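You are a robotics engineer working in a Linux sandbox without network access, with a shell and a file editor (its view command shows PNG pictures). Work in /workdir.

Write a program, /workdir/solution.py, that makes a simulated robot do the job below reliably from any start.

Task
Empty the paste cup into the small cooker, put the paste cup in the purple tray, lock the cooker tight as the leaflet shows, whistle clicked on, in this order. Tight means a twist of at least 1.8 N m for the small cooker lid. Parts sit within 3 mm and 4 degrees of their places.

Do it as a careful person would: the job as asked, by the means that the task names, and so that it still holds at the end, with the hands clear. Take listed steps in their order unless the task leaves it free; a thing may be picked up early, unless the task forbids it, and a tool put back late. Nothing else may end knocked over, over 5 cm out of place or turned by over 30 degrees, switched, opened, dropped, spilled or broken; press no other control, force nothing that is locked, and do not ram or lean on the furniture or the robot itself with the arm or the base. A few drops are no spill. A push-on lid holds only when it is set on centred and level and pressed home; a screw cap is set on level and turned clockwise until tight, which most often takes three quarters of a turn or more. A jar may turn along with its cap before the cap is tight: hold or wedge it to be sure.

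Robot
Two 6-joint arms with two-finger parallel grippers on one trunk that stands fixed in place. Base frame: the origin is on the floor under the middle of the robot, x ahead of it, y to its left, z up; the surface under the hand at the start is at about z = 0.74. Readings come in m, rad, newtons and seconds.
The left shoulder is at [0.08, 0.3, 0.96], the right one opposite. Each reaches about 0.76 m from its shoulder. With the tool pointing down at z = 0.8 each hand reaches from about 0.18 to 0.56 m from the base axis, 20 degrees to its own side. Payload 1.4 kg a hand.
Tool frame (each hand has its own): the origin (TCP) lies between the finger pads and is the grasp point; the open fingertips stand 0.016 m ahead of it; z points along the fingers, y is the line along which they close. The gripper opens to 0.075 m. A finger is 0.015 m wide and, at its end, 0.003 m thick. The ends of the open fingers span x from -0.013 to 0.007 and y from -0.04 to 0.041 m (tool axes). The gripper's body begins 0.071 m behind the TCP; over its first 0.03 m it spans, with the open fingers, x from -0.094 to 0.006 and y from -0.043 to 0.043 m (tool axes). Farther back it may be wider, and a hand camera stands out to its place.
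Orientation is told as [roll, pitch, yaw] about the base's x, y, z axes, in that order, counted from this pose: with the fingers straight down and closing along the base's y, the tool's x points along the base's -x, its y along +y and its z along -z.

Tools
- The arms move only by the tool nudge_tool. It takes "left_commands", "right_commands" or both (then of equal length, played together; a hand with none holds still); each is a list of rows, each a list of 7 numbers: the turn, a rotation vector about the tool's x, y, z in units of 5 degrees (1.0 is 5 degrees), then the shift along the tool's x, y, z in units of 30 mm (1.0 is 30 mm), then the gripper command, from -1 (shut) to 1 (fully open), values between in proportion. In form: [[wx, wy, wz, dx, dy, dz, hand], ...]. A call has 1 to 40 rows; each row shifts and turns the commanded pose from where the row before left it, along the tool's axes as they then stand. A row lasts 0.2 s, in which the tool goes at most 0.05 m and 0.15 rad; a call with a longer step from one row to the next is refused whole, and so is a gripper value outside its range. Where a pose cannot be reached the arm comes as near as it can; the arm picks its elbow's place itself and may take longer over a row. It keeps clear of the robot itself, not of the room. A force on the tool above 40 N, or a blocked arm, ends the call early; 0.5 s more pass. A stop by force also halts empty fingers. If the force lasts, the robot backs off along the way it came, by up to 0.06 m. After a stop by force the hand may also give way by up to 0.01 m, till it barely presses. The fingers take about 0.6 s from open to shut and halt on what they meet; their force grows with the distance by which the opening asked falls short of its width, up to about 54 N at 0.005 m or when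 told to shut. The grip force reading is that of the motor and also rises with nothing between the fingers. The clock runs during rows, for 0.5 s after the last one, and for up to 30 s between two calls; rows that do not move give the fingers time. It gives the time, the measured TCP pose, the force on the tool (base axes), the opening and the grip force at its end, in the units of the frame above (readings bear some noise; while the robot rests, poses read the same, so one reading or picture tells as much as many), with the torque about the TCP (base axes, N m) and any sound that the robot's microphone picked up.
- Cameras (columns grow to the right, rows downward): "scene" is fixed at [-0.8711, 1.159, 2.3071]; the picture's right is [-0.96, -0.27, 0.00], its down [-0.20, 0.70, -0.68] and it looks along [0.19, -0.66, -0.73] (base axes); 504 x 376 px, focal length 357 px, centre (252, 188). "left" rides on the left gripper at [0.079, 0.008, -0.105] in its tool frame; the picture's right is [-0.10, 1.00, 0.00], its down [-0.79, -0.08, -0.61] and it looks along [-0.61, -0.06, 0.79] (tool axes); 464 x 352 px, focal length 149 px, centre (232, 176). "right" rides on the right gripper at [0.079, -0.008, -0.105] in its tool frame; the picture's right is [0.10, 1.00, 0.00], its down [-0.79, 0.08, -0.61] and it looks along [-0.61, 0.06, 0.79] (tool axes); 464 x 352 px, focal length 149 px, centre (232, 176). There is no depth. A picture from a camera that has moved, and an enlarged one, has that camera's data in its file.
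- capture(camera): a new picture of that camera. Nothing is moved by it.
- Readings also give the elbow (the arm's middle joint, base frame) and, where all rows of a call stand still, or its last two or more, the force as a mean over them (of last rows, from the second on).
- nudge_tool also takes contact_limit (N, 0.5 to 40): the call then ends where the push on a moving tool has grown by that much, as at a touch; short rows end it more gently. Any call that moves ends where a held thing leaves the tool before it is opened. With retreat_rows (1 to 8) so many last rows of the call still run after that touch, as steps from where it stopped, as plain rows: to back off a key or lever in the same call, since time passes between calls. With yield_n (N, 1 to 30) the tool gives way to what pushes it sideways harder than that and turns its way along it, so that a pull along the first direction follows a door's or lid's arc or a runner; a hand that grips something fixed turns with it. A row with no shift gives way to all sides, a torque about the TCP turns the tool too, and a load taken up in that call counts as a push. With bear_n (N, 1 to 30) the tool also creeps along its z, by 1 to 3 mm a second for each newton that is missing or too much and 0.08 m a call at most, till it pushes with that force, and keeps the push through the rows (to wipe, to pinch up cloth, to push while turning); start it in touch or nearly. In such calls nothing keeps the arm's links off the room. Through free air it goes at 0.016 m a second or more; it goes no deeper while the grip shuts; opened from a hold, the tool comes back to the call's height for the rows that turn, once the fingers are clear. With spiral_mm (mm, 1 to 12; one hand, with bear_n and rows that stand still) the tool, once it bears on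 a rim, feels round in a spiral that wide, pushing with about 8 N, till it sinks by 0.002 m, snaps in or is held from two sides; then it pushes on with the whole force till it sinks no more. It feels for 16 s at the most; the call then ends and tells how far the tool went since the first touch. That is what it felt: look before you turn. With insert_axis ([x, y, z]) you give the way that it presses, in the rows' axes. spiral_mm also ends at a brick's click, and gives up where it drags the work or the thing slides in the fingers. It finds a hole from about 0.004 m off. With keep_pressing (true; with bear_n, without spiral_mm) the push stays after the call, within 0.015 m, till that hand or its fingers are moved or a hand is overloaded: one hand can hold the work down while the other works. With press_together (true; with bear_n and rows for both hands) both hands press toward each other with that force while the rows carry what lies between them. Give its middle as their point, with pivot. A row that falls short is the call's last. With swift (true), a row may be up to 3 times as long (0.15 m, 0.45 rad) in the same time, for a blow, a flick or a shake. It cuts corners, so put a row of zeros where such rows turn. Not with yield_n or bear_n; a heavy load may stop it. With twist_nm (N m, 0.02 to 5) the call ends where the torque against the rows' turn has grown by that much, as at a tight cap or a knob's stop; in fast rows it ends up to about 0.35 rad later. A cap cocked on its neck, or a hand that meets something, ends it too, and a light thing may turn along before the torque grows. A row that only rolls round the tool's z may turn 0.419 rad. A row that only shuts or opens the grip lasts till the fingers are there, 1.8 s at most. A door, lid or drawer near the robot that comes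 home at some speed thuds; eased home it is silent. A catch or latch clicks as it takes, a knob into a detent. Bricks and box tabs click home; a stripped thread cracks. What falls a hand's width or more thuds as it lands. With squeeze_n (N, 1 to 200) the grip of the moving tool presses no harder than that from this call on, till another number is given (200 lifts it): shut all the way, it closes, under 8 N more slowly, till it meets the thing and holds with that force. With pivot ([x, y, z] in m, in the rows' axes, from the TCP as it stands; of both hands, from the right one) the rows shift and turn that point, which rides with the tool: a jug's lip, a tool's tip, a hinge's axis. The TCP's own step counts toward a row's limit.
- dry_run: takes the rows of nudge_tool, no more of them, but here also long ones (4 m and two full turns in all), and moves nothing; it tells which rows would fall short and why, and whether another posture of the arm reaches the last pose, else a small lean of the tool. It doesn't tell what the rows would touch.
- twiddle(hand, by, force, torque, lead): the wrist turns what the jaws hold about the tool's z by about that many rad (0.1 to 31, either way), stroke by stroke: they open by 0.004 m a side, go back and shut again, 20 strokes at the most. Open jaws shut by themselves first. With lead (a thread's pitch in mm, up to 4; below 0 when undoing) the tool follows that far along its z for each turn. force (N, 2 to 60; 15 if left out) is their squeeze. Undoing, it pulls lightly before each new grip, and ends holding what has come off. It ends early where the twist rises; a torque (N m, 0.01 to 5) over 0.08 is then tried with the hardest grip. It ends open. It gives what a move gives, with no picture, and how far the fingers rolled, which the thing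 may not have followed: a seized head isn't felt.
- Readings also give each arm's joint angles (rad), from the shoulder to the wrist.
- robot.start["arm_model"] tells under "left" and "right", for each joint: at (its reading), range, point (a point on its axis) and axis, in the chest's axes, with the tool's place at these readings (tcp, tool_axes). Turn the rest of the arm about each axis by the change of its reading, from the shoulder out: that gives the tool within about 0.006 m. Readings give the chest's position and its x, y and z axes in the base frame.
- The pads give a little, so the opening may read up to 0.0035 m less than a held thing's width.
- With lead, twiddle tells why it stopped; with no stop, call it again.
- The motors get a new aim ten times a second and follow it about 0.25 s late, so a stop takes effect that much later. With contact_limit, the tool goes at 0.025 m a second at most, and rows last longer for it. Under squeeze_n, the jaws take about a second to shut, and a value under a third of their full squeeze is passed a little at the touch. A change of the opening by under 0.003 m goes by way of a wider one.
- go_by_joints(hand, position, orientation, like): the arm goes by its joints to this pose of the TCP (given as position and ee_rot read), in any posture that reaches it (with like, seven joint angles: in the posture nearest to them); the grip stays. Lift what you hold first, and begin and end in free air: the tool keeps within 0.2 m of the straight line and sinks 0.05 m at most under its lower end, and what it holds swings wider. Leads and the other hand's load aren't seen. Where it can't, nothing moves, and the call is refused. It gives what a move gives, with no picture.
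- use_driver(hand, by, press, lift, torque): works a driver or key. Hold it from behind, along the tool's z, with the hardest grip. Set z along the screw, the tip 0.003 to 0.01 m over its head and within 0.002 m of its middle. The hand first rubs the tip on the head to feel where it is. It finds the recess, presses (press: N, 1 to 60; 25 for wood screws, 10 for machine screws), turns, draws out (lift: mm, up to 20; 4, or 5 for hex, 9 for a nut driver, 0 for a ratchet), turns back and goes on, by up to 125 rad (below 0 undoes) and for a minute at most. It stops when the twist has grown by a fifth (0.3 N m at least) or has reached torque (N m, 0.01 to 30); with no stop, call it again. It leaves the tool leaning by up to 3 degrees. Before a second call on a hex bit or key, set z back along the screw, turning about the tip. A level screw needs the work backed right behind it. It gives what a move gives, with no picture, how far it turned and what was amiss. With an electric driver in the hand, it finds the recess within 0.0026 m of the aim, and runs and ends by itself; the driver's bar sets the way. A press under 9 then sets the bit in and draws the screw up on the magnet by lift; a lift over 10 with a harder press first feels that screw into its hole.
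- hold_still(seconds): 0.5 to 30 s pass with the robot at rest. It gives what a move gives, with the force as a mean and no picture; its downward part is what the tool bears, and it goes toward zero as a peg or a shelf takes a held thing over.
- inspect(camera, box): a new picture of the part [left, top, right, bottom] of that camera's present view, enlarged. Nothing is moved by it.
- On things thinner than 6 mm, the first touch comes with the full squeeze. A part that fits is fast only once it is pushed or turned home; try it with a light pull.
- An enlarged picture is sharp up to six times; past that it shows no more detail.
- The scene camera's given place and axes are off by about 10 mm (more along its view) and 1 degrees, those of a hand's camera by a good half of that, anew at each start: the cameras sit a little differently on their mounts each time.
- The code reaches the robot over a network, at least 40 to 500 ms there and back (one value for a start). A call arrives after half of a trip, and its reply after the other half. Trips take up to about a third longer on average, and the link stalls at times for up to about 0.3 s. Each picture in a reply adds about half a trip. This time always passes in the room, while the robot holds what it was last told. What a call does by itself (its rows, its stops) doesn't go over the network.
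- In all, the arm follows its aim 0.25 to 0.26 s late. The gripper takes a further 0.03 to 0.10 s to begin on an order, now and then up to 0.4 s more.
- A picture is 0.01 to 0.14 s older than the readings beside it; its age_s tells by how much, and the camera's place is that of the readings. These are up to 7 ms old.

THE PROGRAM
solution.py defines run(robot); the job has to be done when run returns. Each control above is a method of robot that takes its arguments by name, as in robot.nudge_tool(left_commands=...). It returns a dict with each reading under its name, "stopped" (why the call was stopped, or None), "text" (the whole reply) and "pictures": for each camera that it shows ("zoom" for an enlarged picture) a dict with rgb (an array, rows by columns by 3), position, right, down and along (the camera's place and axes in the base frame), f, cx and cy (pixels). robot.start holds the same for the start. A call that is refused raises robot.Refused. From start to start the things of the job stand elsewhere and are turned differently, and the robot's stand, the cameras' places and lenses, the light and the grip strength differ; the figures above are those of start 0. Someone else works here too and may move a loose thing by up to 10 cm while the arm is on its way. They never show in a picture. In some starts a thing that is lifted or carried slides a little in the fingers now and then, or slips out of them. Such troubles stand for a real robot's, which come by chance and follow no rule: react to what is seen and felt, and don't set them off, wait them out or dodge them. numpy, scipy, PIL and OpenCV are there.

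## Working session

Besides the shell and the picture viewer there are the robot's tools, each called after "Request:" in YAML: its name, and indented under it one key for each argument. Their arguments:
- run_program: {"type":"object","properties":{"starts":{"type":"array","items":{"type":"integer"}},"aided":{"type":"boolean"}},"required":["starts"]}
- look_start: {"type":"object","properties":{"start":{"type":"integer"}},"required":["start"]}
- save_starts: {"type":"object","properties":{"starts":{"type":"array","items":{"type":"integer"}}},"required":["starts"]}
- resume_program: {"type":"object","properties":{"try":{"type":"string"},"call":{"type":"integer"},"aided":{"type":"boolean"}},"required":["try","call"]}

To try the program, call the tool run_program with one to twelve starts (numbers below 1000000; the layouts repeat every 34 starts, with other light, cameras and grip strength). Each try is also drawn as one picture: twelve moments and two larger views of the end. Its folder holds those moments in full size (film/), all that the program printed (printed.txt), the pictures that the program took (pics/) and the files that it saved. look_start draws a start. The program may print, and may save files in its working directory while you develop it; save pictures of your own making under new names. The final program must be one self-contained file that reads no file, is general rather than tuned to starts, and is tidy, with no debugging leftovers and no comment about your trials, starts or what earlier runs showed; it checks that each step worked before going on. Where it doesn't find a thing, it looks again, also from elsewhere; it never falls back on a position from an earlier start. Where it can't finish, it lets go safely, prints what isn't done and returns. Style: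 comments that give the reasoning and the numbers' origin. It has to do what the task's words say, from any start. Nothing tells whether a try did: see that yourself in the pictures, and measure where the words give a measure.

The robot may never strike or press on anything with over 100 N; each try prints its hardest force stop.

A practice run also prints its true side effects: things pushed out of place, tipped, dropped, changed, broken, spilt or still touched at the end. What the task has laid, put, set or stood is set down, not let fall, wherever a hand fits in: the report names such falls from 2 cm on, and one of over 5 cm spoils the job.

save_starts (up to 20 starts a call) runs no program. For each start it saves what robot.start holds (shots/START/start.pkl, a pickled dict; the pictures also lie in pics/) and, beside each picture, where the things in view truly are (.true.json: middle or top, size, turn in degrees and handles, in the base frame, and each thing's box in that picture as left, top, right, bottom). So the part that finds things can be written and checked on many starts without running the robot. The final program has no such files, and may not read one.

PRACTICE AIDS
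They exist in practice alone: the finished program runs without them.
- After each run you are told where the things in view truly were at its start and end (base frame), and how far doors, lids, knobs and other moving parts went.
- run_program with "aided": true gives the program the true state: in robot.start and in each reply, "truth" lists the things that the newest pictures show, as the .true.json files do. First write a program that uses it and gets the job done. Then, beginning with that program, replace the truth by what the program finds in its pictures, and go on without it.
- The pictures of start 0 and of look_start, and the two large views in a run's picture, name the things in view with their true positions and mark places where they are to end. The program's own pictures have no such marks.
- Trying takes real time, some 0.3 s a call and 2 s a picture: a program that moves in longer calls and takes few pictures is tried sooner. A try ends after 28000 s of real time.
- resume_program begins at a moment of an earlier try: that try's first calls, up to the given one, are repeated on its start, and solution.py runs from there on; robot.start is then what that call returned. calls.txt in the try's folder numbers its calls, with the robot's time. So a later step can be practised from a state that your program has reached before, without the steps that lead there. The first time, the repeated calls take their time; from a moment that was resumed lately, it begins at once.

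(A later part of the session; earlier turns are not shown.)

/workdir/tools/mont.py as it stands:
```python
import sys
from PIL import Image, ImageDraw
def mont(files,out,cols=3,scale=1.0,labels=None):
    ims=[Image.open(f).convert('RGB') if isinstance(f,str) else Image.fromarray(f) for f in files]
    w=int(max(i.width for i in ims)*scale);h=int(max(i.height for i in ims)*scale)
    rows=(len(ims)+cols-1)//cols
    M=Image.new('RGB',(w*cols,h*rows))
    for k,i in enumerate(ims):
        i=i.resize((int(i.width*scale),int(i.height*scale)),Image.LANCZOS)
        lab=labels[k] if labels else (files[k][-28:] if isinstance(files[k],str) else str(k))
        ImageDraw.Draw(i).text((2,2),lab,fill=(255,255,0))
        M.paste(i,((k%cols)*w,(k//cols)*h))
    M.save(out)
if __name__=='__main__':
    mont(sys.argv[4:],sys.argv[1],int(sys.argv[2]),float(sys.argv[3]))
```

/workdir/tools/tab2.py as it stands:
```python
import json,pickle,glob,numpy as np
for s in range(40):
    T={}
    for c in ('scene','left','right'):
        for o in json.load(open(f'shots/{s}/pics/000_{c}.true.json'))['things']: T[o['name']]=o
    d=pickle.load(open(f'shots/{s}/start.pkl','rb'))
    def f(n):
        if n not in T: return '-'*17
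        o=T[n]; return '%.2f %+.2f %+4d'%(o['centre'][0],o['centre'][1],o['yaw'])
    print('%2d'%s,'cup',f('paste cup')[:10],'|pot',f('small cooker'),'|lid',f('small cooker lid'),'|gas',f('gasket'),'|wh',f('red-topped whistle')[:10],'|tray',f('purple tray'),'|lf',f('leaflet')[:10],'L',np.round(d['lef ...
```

```bash
cd /workdir; cat tmp/fing.py; python3 tools/tab2.py; python3 -c "
import pickle,numpy as np
np.set_printoptions(precision=4,suppress=True,linewidth=200)
s=pickle.load(open('shots/0/start.pkl','rb'))
print(s.keys())
for h in('left','right'):
  for k,v in s['arm_model'][h].items(): print(h,k,v)
"; cat shots/0/pics/000_scene.true.json | head -c 2500
```

```text
import sys,pickle,copy; sys.path[:0]=['dev','tools']
from ba import *; from mont import mont
from scipy.optimize import least_squares
np.set_printoptions(precision=2,suppress=True,linewidth=200)
def nominal(h):
    sg=1 if h=='left' else -1
    along=np.array([-0.610,-0.060*sg,0.790]); along/=np.linalg.norm(along); right=np.cross(along,[0,0,1.]); right/=np.linalg.norm(right); 
    if right[1]<0: right=-right
    return np.array([0.0792,0.0079*sg,-0.1048]),np.c_[right,np.cross(along,right),along]
ZA=np.array([16,14.5,8,0,-8,-16,-24,-32,-40.]); ZB=np.array([16,14.5,0,-15,-30.])
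TH=np.array([1.5,2.5,4,5.5,8,11,14.5,18,21.5]); XB=np.array([-4,-6.5,-16.5,-27,-38.])
def model(m,w):
    th=m[:9];xb=m[9:14];gap=m[14];y0=m[15]
    za=np.linspace(13.5,-38,36); zb=np.linspace(13,-22,24); X=[];T=[]
    for s in(1,-1):
        A=np.c_[6+0*za,w*500+y0+np.interp(-za,-ZA,th),za]
        B=np.c_[np.interp(-zb,-ZB,xb),w*500+y0+gap*(16-zb)/100,zb]
        xe=np.linspace(2,-3,4);E=np.c_[xe,w*500+y0+0*xe,16+0*xe]
        ye=np.array([0.7,1.0,1.3]);F=np.c_[5.5+0*ye,w*500+y0+ye,m[16]+0*ye]
        for C in(A,B,E,F):
            C=C*[1,s,1]*1e-3; t=np.gradient(C,axis=0); X.append(C);T.append(t/np.linalg.norm(t,axis=1)[:,None])
    return np.vstack(X),np.vstack(T)
sets=[]
for run,ss in(('007',(0,2,4)),):
  for s in ss:
    L=pickle.load(open(f'runs/{run}_start{s}/log.pkl','rb'))
    for h in('left','right'): sets.append((s,h,[(e['cam'],e['r'][h+'_width']) for e in L if e['tag']=='fingerzoom' and e['h']==h and e['r'][h+'_width']>0.01]))
for s in range(1,40):
    st=pickle.load(open(f'shots/{s}/start.pkl','rb'))
    for h in('left','right'): sets.append((s,h,[(st['pictures'][h],st[h+'_width'])]))
m=np.r_[TH,XB,3,0,16.]; m0=m.copy()
def cam(h,a): P,R=nominal(h); return P+R@a[3:]*1e-3,R@rv(rad(a[:3]))
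def prep(c): return cv2.GaussianBlur(np.sqrt(c['rgb'].astype(np.float32)/255),(0,0),0.7)
A=[];rng=np.random.default_rng(0)
for s,h,ps in sets:
    c,w=ps[-1]; X,T=model(m,w); g=prep(c).max(2); g=cv2.GaussianBlur(g,(0,0),c['f']/148)
    best=(-9,None);a0=np.zeros(6)
    uv=proj(c,X,*cam(h,a0))[0]; t=proj(c,X+1e-3*T,*cam(h,a0))[0]-uv; t/=np.linalg.norm(t,axis=1)[:,None]; n=np.c_[t[:,1],-t[:,0]]
    sgn=np.r_[[1]*36,[-1]*24,[-1]*4,[1]*3]; sgn=np.r_[-sgn,sgn]; n=n*sgn[:,None]*c['f']/148*1.5
    for sc,N in((1,1500),(0.3,300),(0.1,300)):
        for d in rng.normal(size=(N,3))*[5,5,12]*sc:
            a=a0+np.r_[0,0,0,d]; uv=proj(c,X,*cam(h,a))[0]; v=np.abs(np.clip(sample(g,(uv+n)[None])-sample(g,(uv-n)[None]),-.2,.2).mean())
            if v>best[0]: best=(v,a)
        a0=best[1]
    A.append(a0)
A=np.array(A); sigA=np.r_[0.5,0.5,0.5,5,5,12]
for it,L in enumerate((3,2,1.5,1,1,1)):
    N=len(m)+6*len(sets); x=np.r_[m,A.ravel()]; sig=np.r_[[3]*len(m),np.tile(sigA,len(sets))]; H=np.diag(1/sig**2); b=(x-np.r_[m0,np.zeros(A.size)])/sig**2; tot=[];ims=[]
    for i,(s,h,ps) in enumerate(sets):
        for c,w in ps:
            X,T=model(m,w); img=prep(c); k=c['f']/148; mm,n,ok=measure(c,img,np.ones(img.shape[:2],np.uint8),X,T,*cam(h,A[i]),L*k)
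            def res(m,a): return ((proj(c,model(m,w)[0][ok],*cam(h,a))[0]-mm[ok])*n[ok]).sum(1)
            r=res(m,A[i]); J=np.array([res(m+e*.01,A[i]) for e in np.eye(len(m))]+[res(m,A[i]+e*.01) for e in np.eye(6)]); J=(J-r).T/.01; wt=4/(1+(r/(0.3*L*k))**2)
            ix=np.r_[np.arange(len(m)),len(m)+6*i+np.arange(6)]; H[np.ix_(ix,ix)]+=J.T@(J*wt[:,None]); b[ix]+=J.T@(wt*r); tot.append(np.median(abs(r)))
            if k>1.5 and i in(0,3,4):
                im=up(c['rgb'],2); draw(im,proj(c,X,*cam(h,A[i]))[0],s=2); ims.append(im[:400])
    x=x-np.linalg.solve(H,b); m=x[:len(m)];A=x[len(m):].reshape(-1,6); print(it,np.median(tot),np.mean(tot[:12]),max(tot))
print(m); print('mean',A[6:].mean(0),'sd',A[6:].std(0),'max',abs(A[6:]).max(0))
for (s,h,_),a in list(zip(sets,A))[:14]: print(s,h,a)
mont(ims,'tmp/m.png',2,1)
 0 cup 0.44 -0.32 |pot 0.51 -0.16 +150 |lid 0.47 -0.53 -145 |gas 0.55 +0.12  -93 |wh 0.41 +0.18 |tray 0.49 +0.12  -93 |lf 0.79 -0.18 L [0.4 0.3] R [ 0.4 -0.3] 
 1 cup 0.46 -0.21 |pot 0.49 -0.07   +1 |lid 0.52 -0.36 -178 |gas 0.47 +0.24 +178 |wh 0.53 +0.38 |tray 0.47 +0.30 +178 |lf 0.79 -0.09 L [0.4 0.3] R [ 0.4 -0.3] 
 2 cup 0.44 -0.33 |pot 0.51 -0.16 +150 |lid 0.52 -0.53 -172 |gas 0.42 +0.13  +89 |wh 0.56 +0.06 |tray 0.48 +0.12  +89 |lf 0.79 -0.18 L [0.4 0.3] R [ 0.4 -0.3] 
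 3 cup 0.41 -0.32 |pot 0.45 -0.15 +152 |lid 0.43 -0.51  -26 |gas 0.51 +0.17 -176 |wh 0.56 +0.31 |tray 0.50 +0.22 -176 |lf 0.74 -0.18 L [0.4 0.3] R [ 0.4 -0.3] 
 4 cup 0.38 -0.29 |pot 0.46 -0.11 +150 |lid 0.45 -0.47 +176 |gas 0.45 +0.19 -171 |wh 0.49 +0.34 |tray 0.44 +0.25 -171 |lf 0.74 -0.14 L [0.4 0.3] R [ 0.4 -0.3] 
 5 cup 0.46 -0.32 |pot 0.46 -0.13 +179 |lid 0.48 -0.56 +127 |gas 0.54 +0.14 -173 |wh 0.58 +0.28 |tray 0.53 +0.19 -173 |lf 0.79 -0.21 L [0.4 0.3] R [ 0.4 -0.3] 
 6 cup 0.36 -0.23 |pot 0.41 -0.06 +150 |lid 0.46 -0.49   -8 |gas 0.41 +0.35  +99 |wh 0.55 +0.32 |tray 0.46 +0.36  +99 |lf 0.69 -0.09 L [0.4  0.31] R [ 0.4 -0.3] 
 7 cup 0.44 -0.17 |pot 0.50 -0.01 +153 |lid 0.50 -0.33 +176 |gas 0.48 +0.40 +101 |wh 0.63 +0.36 |tray 0.54 +0.41 +101 |lf ---------- L [0.31 0.55] R [ 0.4 -0.3] 
 8 cup 0.42 -0.27 |pot 0.41 -0.08 -169 |lid 0.44 -0.50  +33 |gas 0.45 +0.20 -157 |wh 0.45 +0.35 |tray 0.43 +0.25 -157 |lf 0.72 -0.11 L [0.4 0.3] R [ 0.4 -0.3] 
 9 cup 0.44 -0.32 |pot 0.51 -0.16 +150 |lid 0.52 -0.45 +180 |gas 0.62 +0.20 -109 |wh 0.50 +0.30 |tray 0.56 +0.21 -109 |lf 0.79 -0.18 L [0.4 0.3] R [ 0.4 -0.3] 
10 cup 0.40 -0.18 |pot 0.46 -0.01 +150 |lid 0.53 -0.43  +18 |gas 0.46 +0.29 -171 |wh 0.50 +0.44 |tray 0.45 +0.35 -171 |lf 0.74 -0.04 L [0.4 0.3] R [ 0.4 -0.3] 
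11 cup 0.27 -0.10 |pot 0.37 +0.07 -174 |lid 0.40 -0.32  -82 |gas 0.47 +0.44  -92 |wh 0.33 +0.50 |tray 0.42 +0.44  -92 |lf 0.67 +0.00 L [0.25 0.6 ] R [ 0.4 -0.3] 
12 cup 0.45 -0.17 |pot 0.51 -0.01 +150 |lid 0.48 -0.32 -176 |gas 0.59 +0.39  -92 |wh 0.45 +0.45 |tray 0.53 +0.39  -92 |lf ---------- L [0.3  0.56] R [ 0.4 -0.3] 
13 cup 0.44 -0.27 |pot 0.51 -0.11 +150 |lid 0.51 -0.48  -84 |gas 0.49 +0.27 +102 |wh 0.64 +0.23 |tray 0.54 +0.28 +102 |lf 0.79 -0.14 L [0.4 0.3] R [ 0.4 -0.3] 
14 cup 0.41 -0.15 |pot 0.49 +0.03  -18 |lid 0.52 -0.39 +107 |gas 0.52 +0.30 +175 |wh 0.59 +0.43 |tray 0.52 +0.35 +175 |lf ---------- L [0.4 0.3] R [ 0.4 -0.3] 
15 cup 0.45 -0.18 |pot 0.51 -0.01 +150 |lid 0.45 -0.41  -91 |gas 0.46 +0.30 +157 |wh ---------- |tray 0.48 +0.35 +157 |lf ---------- L [0.4 0.3] R [ 0.4 -0.3] 
16 cup 0.46 -0.30 |pot 0.50 -0.12 +175 |lid 0.48 -0.46 +179 |gas 0.50 +0.11 -179 |wh 0.56 +0.25 |tray 0.50 +0.16 -179 |lf 0.79 -0.18 L [0.4 0.3] R [ 0.4 -0.3] 
17 cup 0.35 -0.27 |pot 0.41 -0.11 +150 |lid 0.39 -0.43 +171 |gas 0.36 +0.25 +107 |wh 0.51 +0.23 |tray 0.41 +0.26 +107 |lf 0.69 -0.14 L [0.4 0.3] R [ 0.4 -0.3] 
18 cup 0.43 -0.22 |pot 0.51 -0.06 +150 |lid 0.50 -0.46 +176 |gas 0.54 +0.20  -90 |wh 0.40 +0.27 |tray 0.49 +0.20  -90 |lf 0.79 -0.09 L [0.4 0.3] R [ 0.4 -0.3] 
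19 cup 0.43 -0.27 |pot 0.49 -0.07 -170 |lid 0.53 -0.45   +3 |gas 0.50 +0.18 +169 |wh 0.58 +0.31 |tray 0.51 +0.24 +169 |lf ---------- L [0.4 0.3] R [ 0.4 -0.3] 
20 cup 0.43 -0.17 |pot 0.51 -0.01 +150 |lid 0.48 -0.33 -178 |gas 0.55 +0.27  -89 |wh 0.41 +0.33 |tray 0.50 +0.27  -89 |lf ---------- L [0.4 0.3] R [ 0.4 -0.3] 
21 cup 0.40 -0.12 |pot 0.46 +0.05 +149 |lid 0.51 -0.41 +174 |gas 0.45 +0.43   -2 |wh 0.39 +0.29 |tray 0.45 +0.38   -2 |lf ---------- L [0.4 0.3] R [ 0.4 -0.3] 
22 cup 0.44 -0.32 |pot 0.51 -0.16 +150 |lid 0.50 -0.51   -4 |gas 0.47 +0.27   -5 |wh 0.40 +0.13 |tray 0.47 +0.21   -5 |lf 0.79 -0.18 L [0.4 0.3] R [ 0.4 -0.3] 
23 cup 0.44 -0.17 |pot 0.50 -0.01 +152 |lid 0.50 -0.31 -176 |gas 0.56 +0.41  -85 |wh 0.41 +0.46 |tray 0.50 +0.40  -85 |lf ---------- L [0.4 0.3] R [ 0.4 -0.3] 
24 cup 0.39 -0.17 |pot 0.46 -0.01 +150 |lid 0.47 -0.30 -180 |gas 0.43 +0.38  +89 |wh 0.57 +0.32 |tray 0.49 +0.38  +89 |lf 0.74 -0.04 L [0.4 0.3] R [ 0.4 -0.3] 
25 cup 0.44 -0.27 |pot 0.51 -0.11 +150 |lid 0.46 -0.51  -99 |gas 0.63 +0.25 -112 |wh 0.52 +0.36 |tray 0.58 +0.27 -112 |lf 0.79 -0.14 L [0.4 0.3] R [ 0.4 -0.3] 
26 cup 0.38 -0.23 |pot 0.46 -0.06 +150 |lid 0.47 -0.47 +157 |gas 0.40 +0.29 +106 |wh 0.55 +0.28 |tray 0.45 +0.31 +106 |lf 0.74 -0.09 L [0.4 0.3] R [ 0.4 -0.3] 
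27 cup 0.45 -0.22 |pot 0.51 -0.06 +150 |lid 0.48 -0.46  -56 |gas 0.43 +0.35  +95 |wh 0.57 +0.30 |tray 0.48 +0.36  +95 |lf 0.79 -0.09 L [0.4 0.3] R [ 0.4 -0.3] 
28 cup 0.41 -0.27 |pot 0.46 -0.11 +150 |lid 0.46 -0.43 +173 |gas 0.50 +0.16  -91 |wh 0.36 +0.22 |tray 0.45 +0.16  -91 |lf 0.74 -0.14 L [0.4 0.3] R [ 0.4 -0.3] 
29 cup 0.41 -0.23 |pot 0.46 -0.06 +150 |lid 0.45 -0.43   +8 |gas 0.45 +0.22 +175 |wh 0.52 +0.36 |tray 0.45 +0.28 +175 |lf 0.74 -0.09 L [0.4 0.3] R [ 0.39 -0.3 ] 
30 cup 0.38 -0.27 |pot 0.46 -0.11 +150 |lid 0.46 -0.41 +180 |gas 0.40 +0.28  +72 |wh 0.51 +0.18 |tray 0.45 +0.26  +72 |lf 0.74 -0.14 L [0.4 0.3] R [ 0.4 -0.3] 
31 cup 0.44 -0.22 |pot 0.51 -0.06 +150 |lid 0.50 -0.37 -175 |gas 0.48 +0.35   -9 |wh 0.40 +0.22 |tray 0.48 +0.29   -9 |lf 0.79 -0.09 L [0.4 0.3] R [ 0.4 -0.3] 
32 cup 0.47 -0.22 |pot 0.55 -0.07   +3 |lid 0.53 -0.49  +73 |gas 0.61 +0.27  -77 |wh 0.46 +0.30 |tray 0.56 +0.26  -77 |lf ---------- L [0.4 0.3] R [ 0.4 -0.3] 
33 cup 0.40 -0.16 |pot 0.48 +0.02 +176 |lid 0.48 -0.32 -176 |gas 0.56 +0.32  -86 |wh 0.42 +0.37 |tray 0.51 +0.32  -86 |lf ---------- L [0.4 0.3] R [ 0.4 -0.3] 
34 cup 0.44 -0.32 |pot 0.51 -0.16 +150 |lid 0.47 -0.53 -145 |gas 0.55 +0.12  -93 |wh 0.41 +0.18 |tray 0.49 +0.12  -93 |lf 0.79 -0.18 L [0.4 0.3] R [ 0.4 -0.3] 
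35 cup 0.46 -0.21 |pot 0.49 -0.07   +1 |lid 0.52 -0.36 -178 |gas 0.47 +0.24 +178 |wh 0.53 +0.38 |tray 0.47 +0.30 +178 |lf 0.79 -0.09 L [0.4 0.3] R [ 0.4 -0.3] 
36 cup 0.44 -0.33 |pot 0.51 -0.16 +150 |lid 0.52 -0.53 -172 |gas 0.42 +0.13  +89 |wh 0.56 +0.06 |tray 0.48 +0.12  +89 |lf 0.79 -0.18 L [0.4 0.3] R [ 0.4 -0.3] 
37 cup 0.41 -0.32 |pot 0.45 -0.15 +152 |lid 0.43 -0.51  -26 |gas 0.51 +0.17 -176 |wh 0.56 +0.31 |tray 0.50 +0.22 -176 |lf 0.74 -0.18 L [0.4 0.3] R [ 0.4 -0.3] 
38 cup 0.38 -0.29 |pot 0.46 -0.11 +150 |lid 0.45 -0.47 +176 |gas 0.45 +0.19 -171 |wh 0.49 +0.34 |tray 0.44 +0.25 -171 |lf 0.74 -0.14 L [0.4 0.3] R [ 0.4 -0.3] 
39 cup 0.46 -0.32 |pot 0.46 -0.13 +179 |lid 0.48 -0.56 +127 |gas 0.54 +0.14 -173 |wh 0.58 +0.28 |tray 0.53 +0.19 -173 |lf 0.79 -0.21 L [0.4 0.3] R [ 0.4 -0.3] 
dict_keys(['stopped', 'text', 'time_s', 'left_position', 'left_ee_rot', 'left_contact_force', 'left_wrist_torque', 'left_width', 'left_grip_force', 'left_joint angles', 'left_elbow', 'right_position', 'right_ee_rot', 'right_contact_force', 'right_wrist_torque', 'right_width', 'right_grip_force', 'right_joint angles', 'right_elbow', 'chest position', 'chest axes', 'pictures', 'arm_model'])
left at [-0.00681, 0.46356, 0.0, 1.63468, 1.03707, 1.55718, -0.01134]
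left range [[-2.58309, 3.01942], [-1.53589, 2.05949], [0.0, 0.0], [0.03491, 3.05433], [-1.53589, 1.53589], [0.03491, 3.10669], [-2.05949, 2.05949]]
left point [[0.06, 0.3, -0.0409], [0.08, 0.3001, 0.0], [0.08, 0.3001, 0.0], [0.1981, 0.3009, 0.2361], [0.4399, 0.3026, 0.1646], [0.4799, 0.3029, 0.0909], [0.4406, 0.3021, 0.0553]]
left axis [[0.0, 0.0, -1.0], [-0.0068, 1.0, 0.0], [0.0, 0.0, 0.0], [-0.0068, 1.0, 0.0], [-0.0068, 1.0, 0.0], [1.0, 0.0068, 0.0062], [-0.0063, 0.0135, 0.9999]]
left slides [False, False, False, False, False, False, False]
left tcp [0.3974, 0.3005, -0.0759]
left tool_axes [[-1.0, 0.0044, -0.0063], [0.0045, 0.9999, -0.0135], [0.0063, -0.0135, -0.9999]]
right at [0.00262, 0.46304, 0.0, 1.63502, 1.03515, 1.56155, -0.00942]
right range [[-2.58309, 3.01942], [-1.53589, 2.05949], [0.0, 0.0], [0.03491, 3.05433], [-1.53589, 1.53589], [0.03491, 3.10669], [-2.05949, 2.05949]]
right point [[0.06, -0.3, -0.0409], [0.08, -0.2999, 0.0], [0.08, -0.2999, 0.0], [0.1979, -0.2996, 0.2362], [0.4398, -0.299, 0.1647], [0.48, -0.2989, 0.0911], [0.4407, -0.2987, 0.0554]]
right axis [[0.0, 0.0, 1.0], [-0.0026, 1.0, 0.0], [0.0, 0.0, 0.0], [-0.0026, 1.0, 0.0], [-0.0026, 1.0, 0.0], [-1.0, -0.0026, -0.0083], [0.0082, 0.0092, -0.9999]]
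right slides [False, False, False, False, False, False, False]
right tcp [0.3978, -0.298, -0.0759]
right tool_axes [[-0.9999, -0.012, -0.0084], [-0.012, 0.9999, 0.0091], [0.0082, 0.0092, -0.9999]]
{"time_s": 0.0, "things": [{"name": "paste cup", "centre": [0.437, -0.315, 0.776], "size": [0.056, 0.056, 0.072], "yaw": -90.0, "tilt": 0, "foot_top_z": [0.74, 0.812], "box": [117, 148, 128, 161]}, {"name": "small cooker", "centre": [0.509, -0.157, 0.794], "size": [0.32, 0.169, 0.108], "yaw": 150.0, "tilt": 0, "foot_top_z": [0.74, 0.848], "box": [78, 147, 112, 177]}, {"name": "kanji tray", "top": [0.491, 0.119, 0.744], "size": [0.21, 0.3], "yaw": -93.0}, {"name": "gasket", "centre": [0.546, 0.115, 0.757], "size": [0.161, 0.161, 0.006], "yaw": -93.0, "tilt": 0, "foot_top_z": [0.754, 0.76], "box": [57, 191, 83, 211]}, {"name": "small cooker lid", "centre": [0.468, -0.527, 0.765], "size": [0.304, 0.179, 0.05], "yaw": -145.0, "tilt": 0, "foot_top_z": [0.74, 0.79], "box": [114, 131, 146, 148]}, {"name": "red-topped whistle", "centre": [0.41, 0.184, 0.759], "size": [0.028, 0.028, 0.031], "yaw": 87.0, "tilt": 0, "foot_top_z": [0.744, 0.775], "box": [79, 210, 86, 217]}, {"name": "purple tray", "centre": [0.491, 0.119, 0.747], "size": [0.22, 0.31, 0.014], "yaw": -93.0, "tilt": 0, "foot_top_z": [0.74, 0.754], "box": [44, 189, 110, 224]}, {"name": "leaflet", "centre": [0.787, -0.185, 0.873], "size": [0.42, 0.193, 0.265], "yaw": -90.0, "tilt": 0, "foot_top_z": [0.74, 1.005], "box": [18, 109, 97, 186]}]}
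```

View /workdir/start0/pics/000_scene.png

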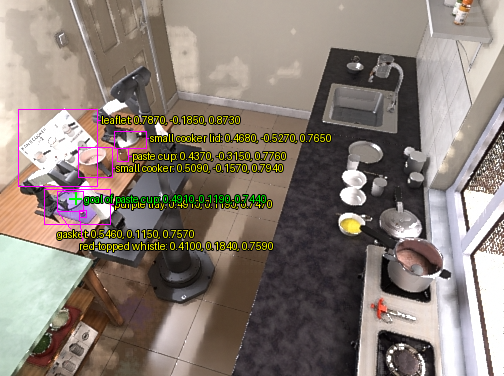

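```bash
cd /workdir; python3 -c "
import pickle,sys
sys.path[:0]=['dev','tools']
from mont import mont
L=pickle.load(open('runs/007_start2/log.pkl','rb'))
print(len(L),[(e['h'][0],e['tag']) for e in L])
ims=[e['cam']['rgb'] for e in L if e['tag']=='cal'][::2][:12]
mont(ims,'tmp/m.png',4,1)
"
```

```text
54 [('l', 'fingerzoom'), ('l', 'fingerzoom'), ('l', 'fingerzoom'), ('r', 'fingerzoom'), ('r', 'fingerzoom'), ('r', 'fingerzoom'), ('l', 'cal'), ('l', 'cal'), ('l', 'cal'), ('l', 'cal'), ('l', 'cal'), ('l', 'cal'), ('l', 'cal'), ('l', 'cal'), ('l', 'cal'), ('l', 'cal'), ('l', 'cal'), ('l', 'cal'), ('l', 'cal'), ('l', 'cal'), ('l', 'cal'), ('l', 'cal'), ('l', 'cal'), ('l', 'cal'), ('l', 'cal'), ('l', 'cal'), ('l', 'cal'), ('l', 'cal'), ('l', 'cal'), ('l', 'cal'), ('r', 'cal'), ('r', 'cal'), ('r', 'cal'), ('r', 'cal'), ('r', 'cal'), ('r', 'cal'), ('r', 'cal'), ('r', 'cal'), ('r', 'cal'), ('r', 'cal'), ('r', 'cal'), ('r', 'cal'), ('r', 'cal'), ('r', 'cal'), ('r', 'cal'), ('r', 'cal'), ('r', 'cal'), ('r', 'cal'), ('r', 'cal'), ('r', 'cal'), ('r', 'cal'), ('r', 'cal'), ('r', 'cal'), ('r', 'cal')]
```

View /workdir/tmp/m.png

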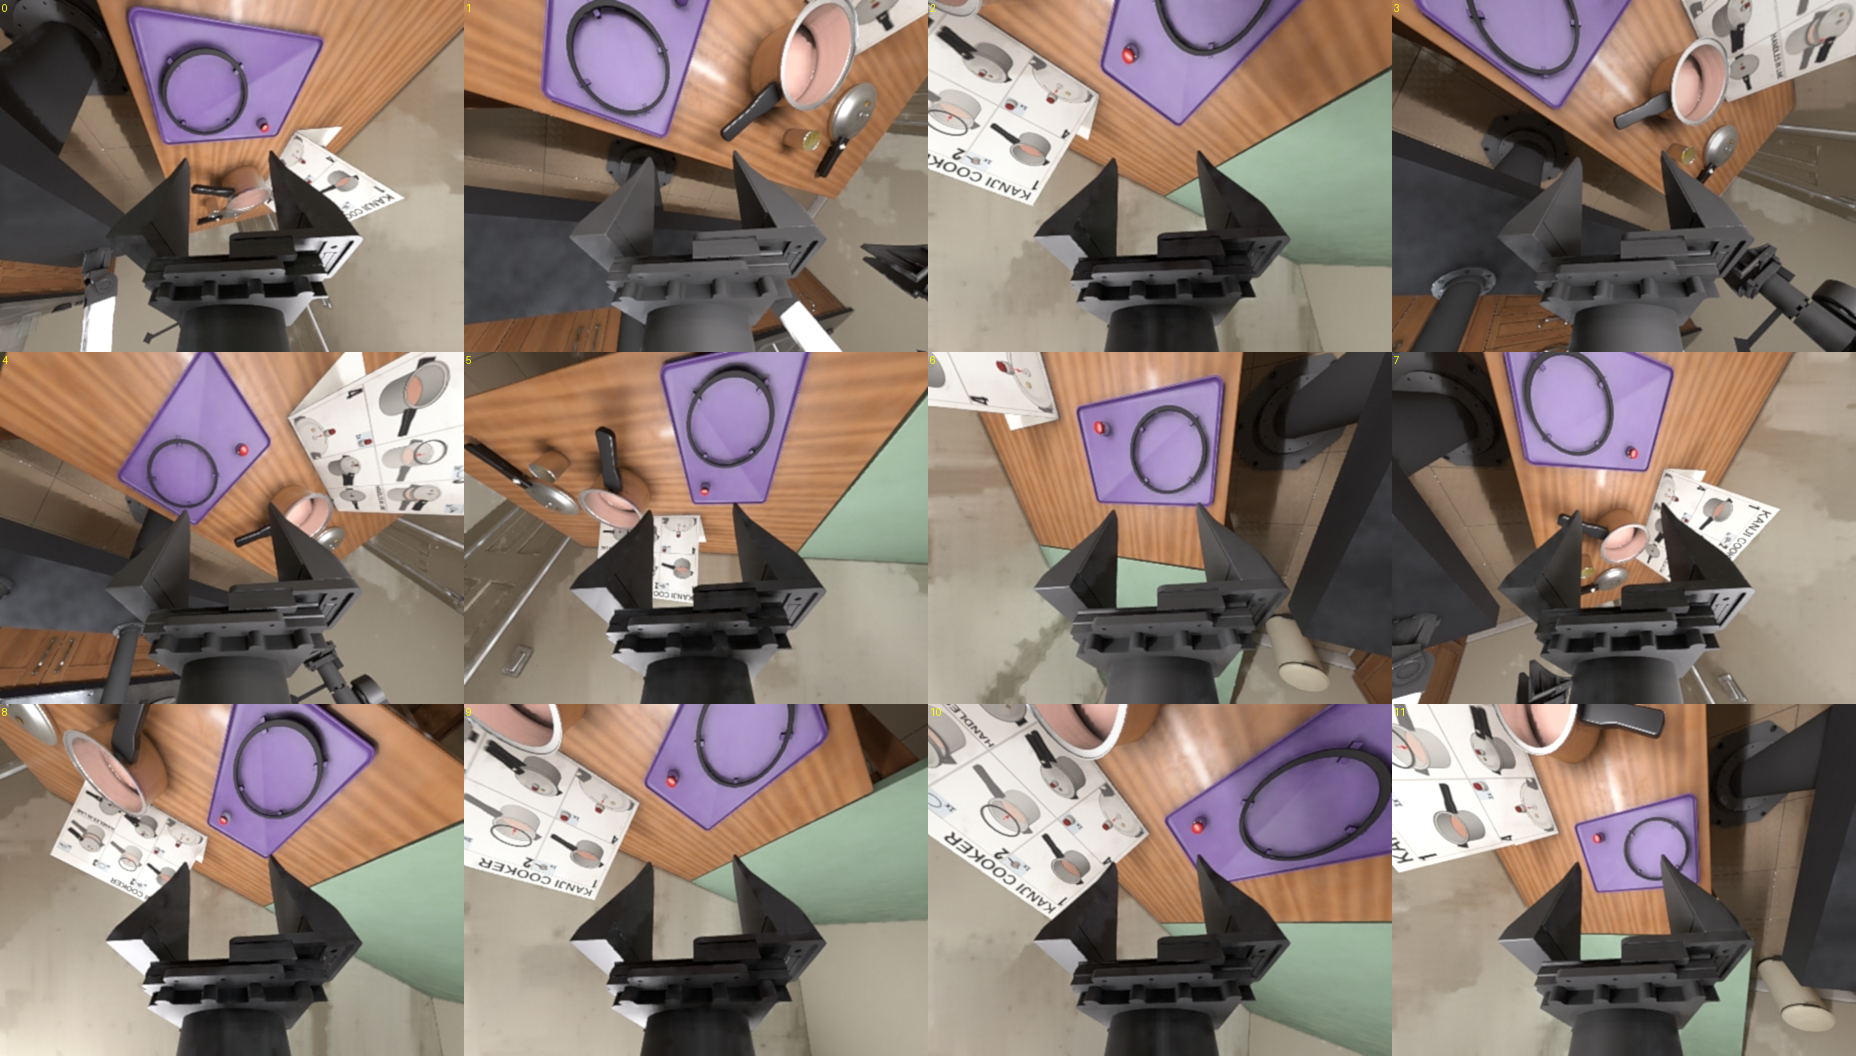

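```bash
cd /workdir; python3 -c "
import pickle,sys
sys.path[:0]=['dev','tools']
from mont import mont
ims=[];lab=[]
for r in('010','011','016','017','018'):
  L=pickle.load(open(f'runs/{r}_start0/log.pkl','rb'))
  print(r,[(e['h'][0],e['tag'],e['box'] is not None) for e in L])
  for i,e in enumerate(L):
    if e['h']!='scene': ims.append(e['cam']['rgb']);lab.append(f'{r}.{i} {e[\"h\"]}')
print(len(ims))
mont(ims[:48],'tmp/m.png',8,0.52,lab)
"
```

```text
010 [('r', '', False), ('r', '', False), ('r', '', True), ('r', '', False), ('r', '', False), ('l', '', True), ('r', '', False), ('r', '', False), ('l', '', True), ('r', '', False), ('l', '', True), ('r', '', False), ('r', '', False), ('l', '', True), ('r', '', True)]
011 [('r', '', False), ('r', '', False), ('r', '', False), ('r', '', False), ('r', '', False), ('r', '', False), ('l', '', True)]
016 [('r', '', False), ('r', '', False), ('r', '', False), ('r', '', False), ('r', '', False), ('l', '', False), ('r', '', False), ('r', '', False), ('r', '', False), ('r', '', False), ('r', '', False), ('r', '', False), ('r', '', False), ('r', '', False), ('r', '', False), ('r', '', False), ('r', '', False), ('r', '', False), ('r', '', False), ('r', '', True), ('r', '', True), ('r', '', True), ('r', '', True), ('l', '', True)]
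017 [('r', '', True), ('r', '', True), ('r', '', True), ('l', '', True), ('l', '', True), ('l', '', True), ('l', '', True), ('l', '', True), ('l', '', True), ('l', '', True), ('l', '', True), ('l', '', True), ('l', '', True), ('l', '', True), ('l', '', True), ('l', '', True), ('l', '', True), ('l', '', True), ('l', '', True), ('l', '', True)]
018 [('r', '', False), ('r', '', False), ('r', '', False), ('r', '', False), ('r', '', False), ('l', '', True), ('l', '', True), ('l', '', True), ('l', '', True), ('l', '', True), ('l', '', True), ('l', '', True), ('l', '', True), ('l', '', True), ('l', '', True), ('l', '', True), ('l', '', True), ('l', '', True), ('l', '', True)]
85
```

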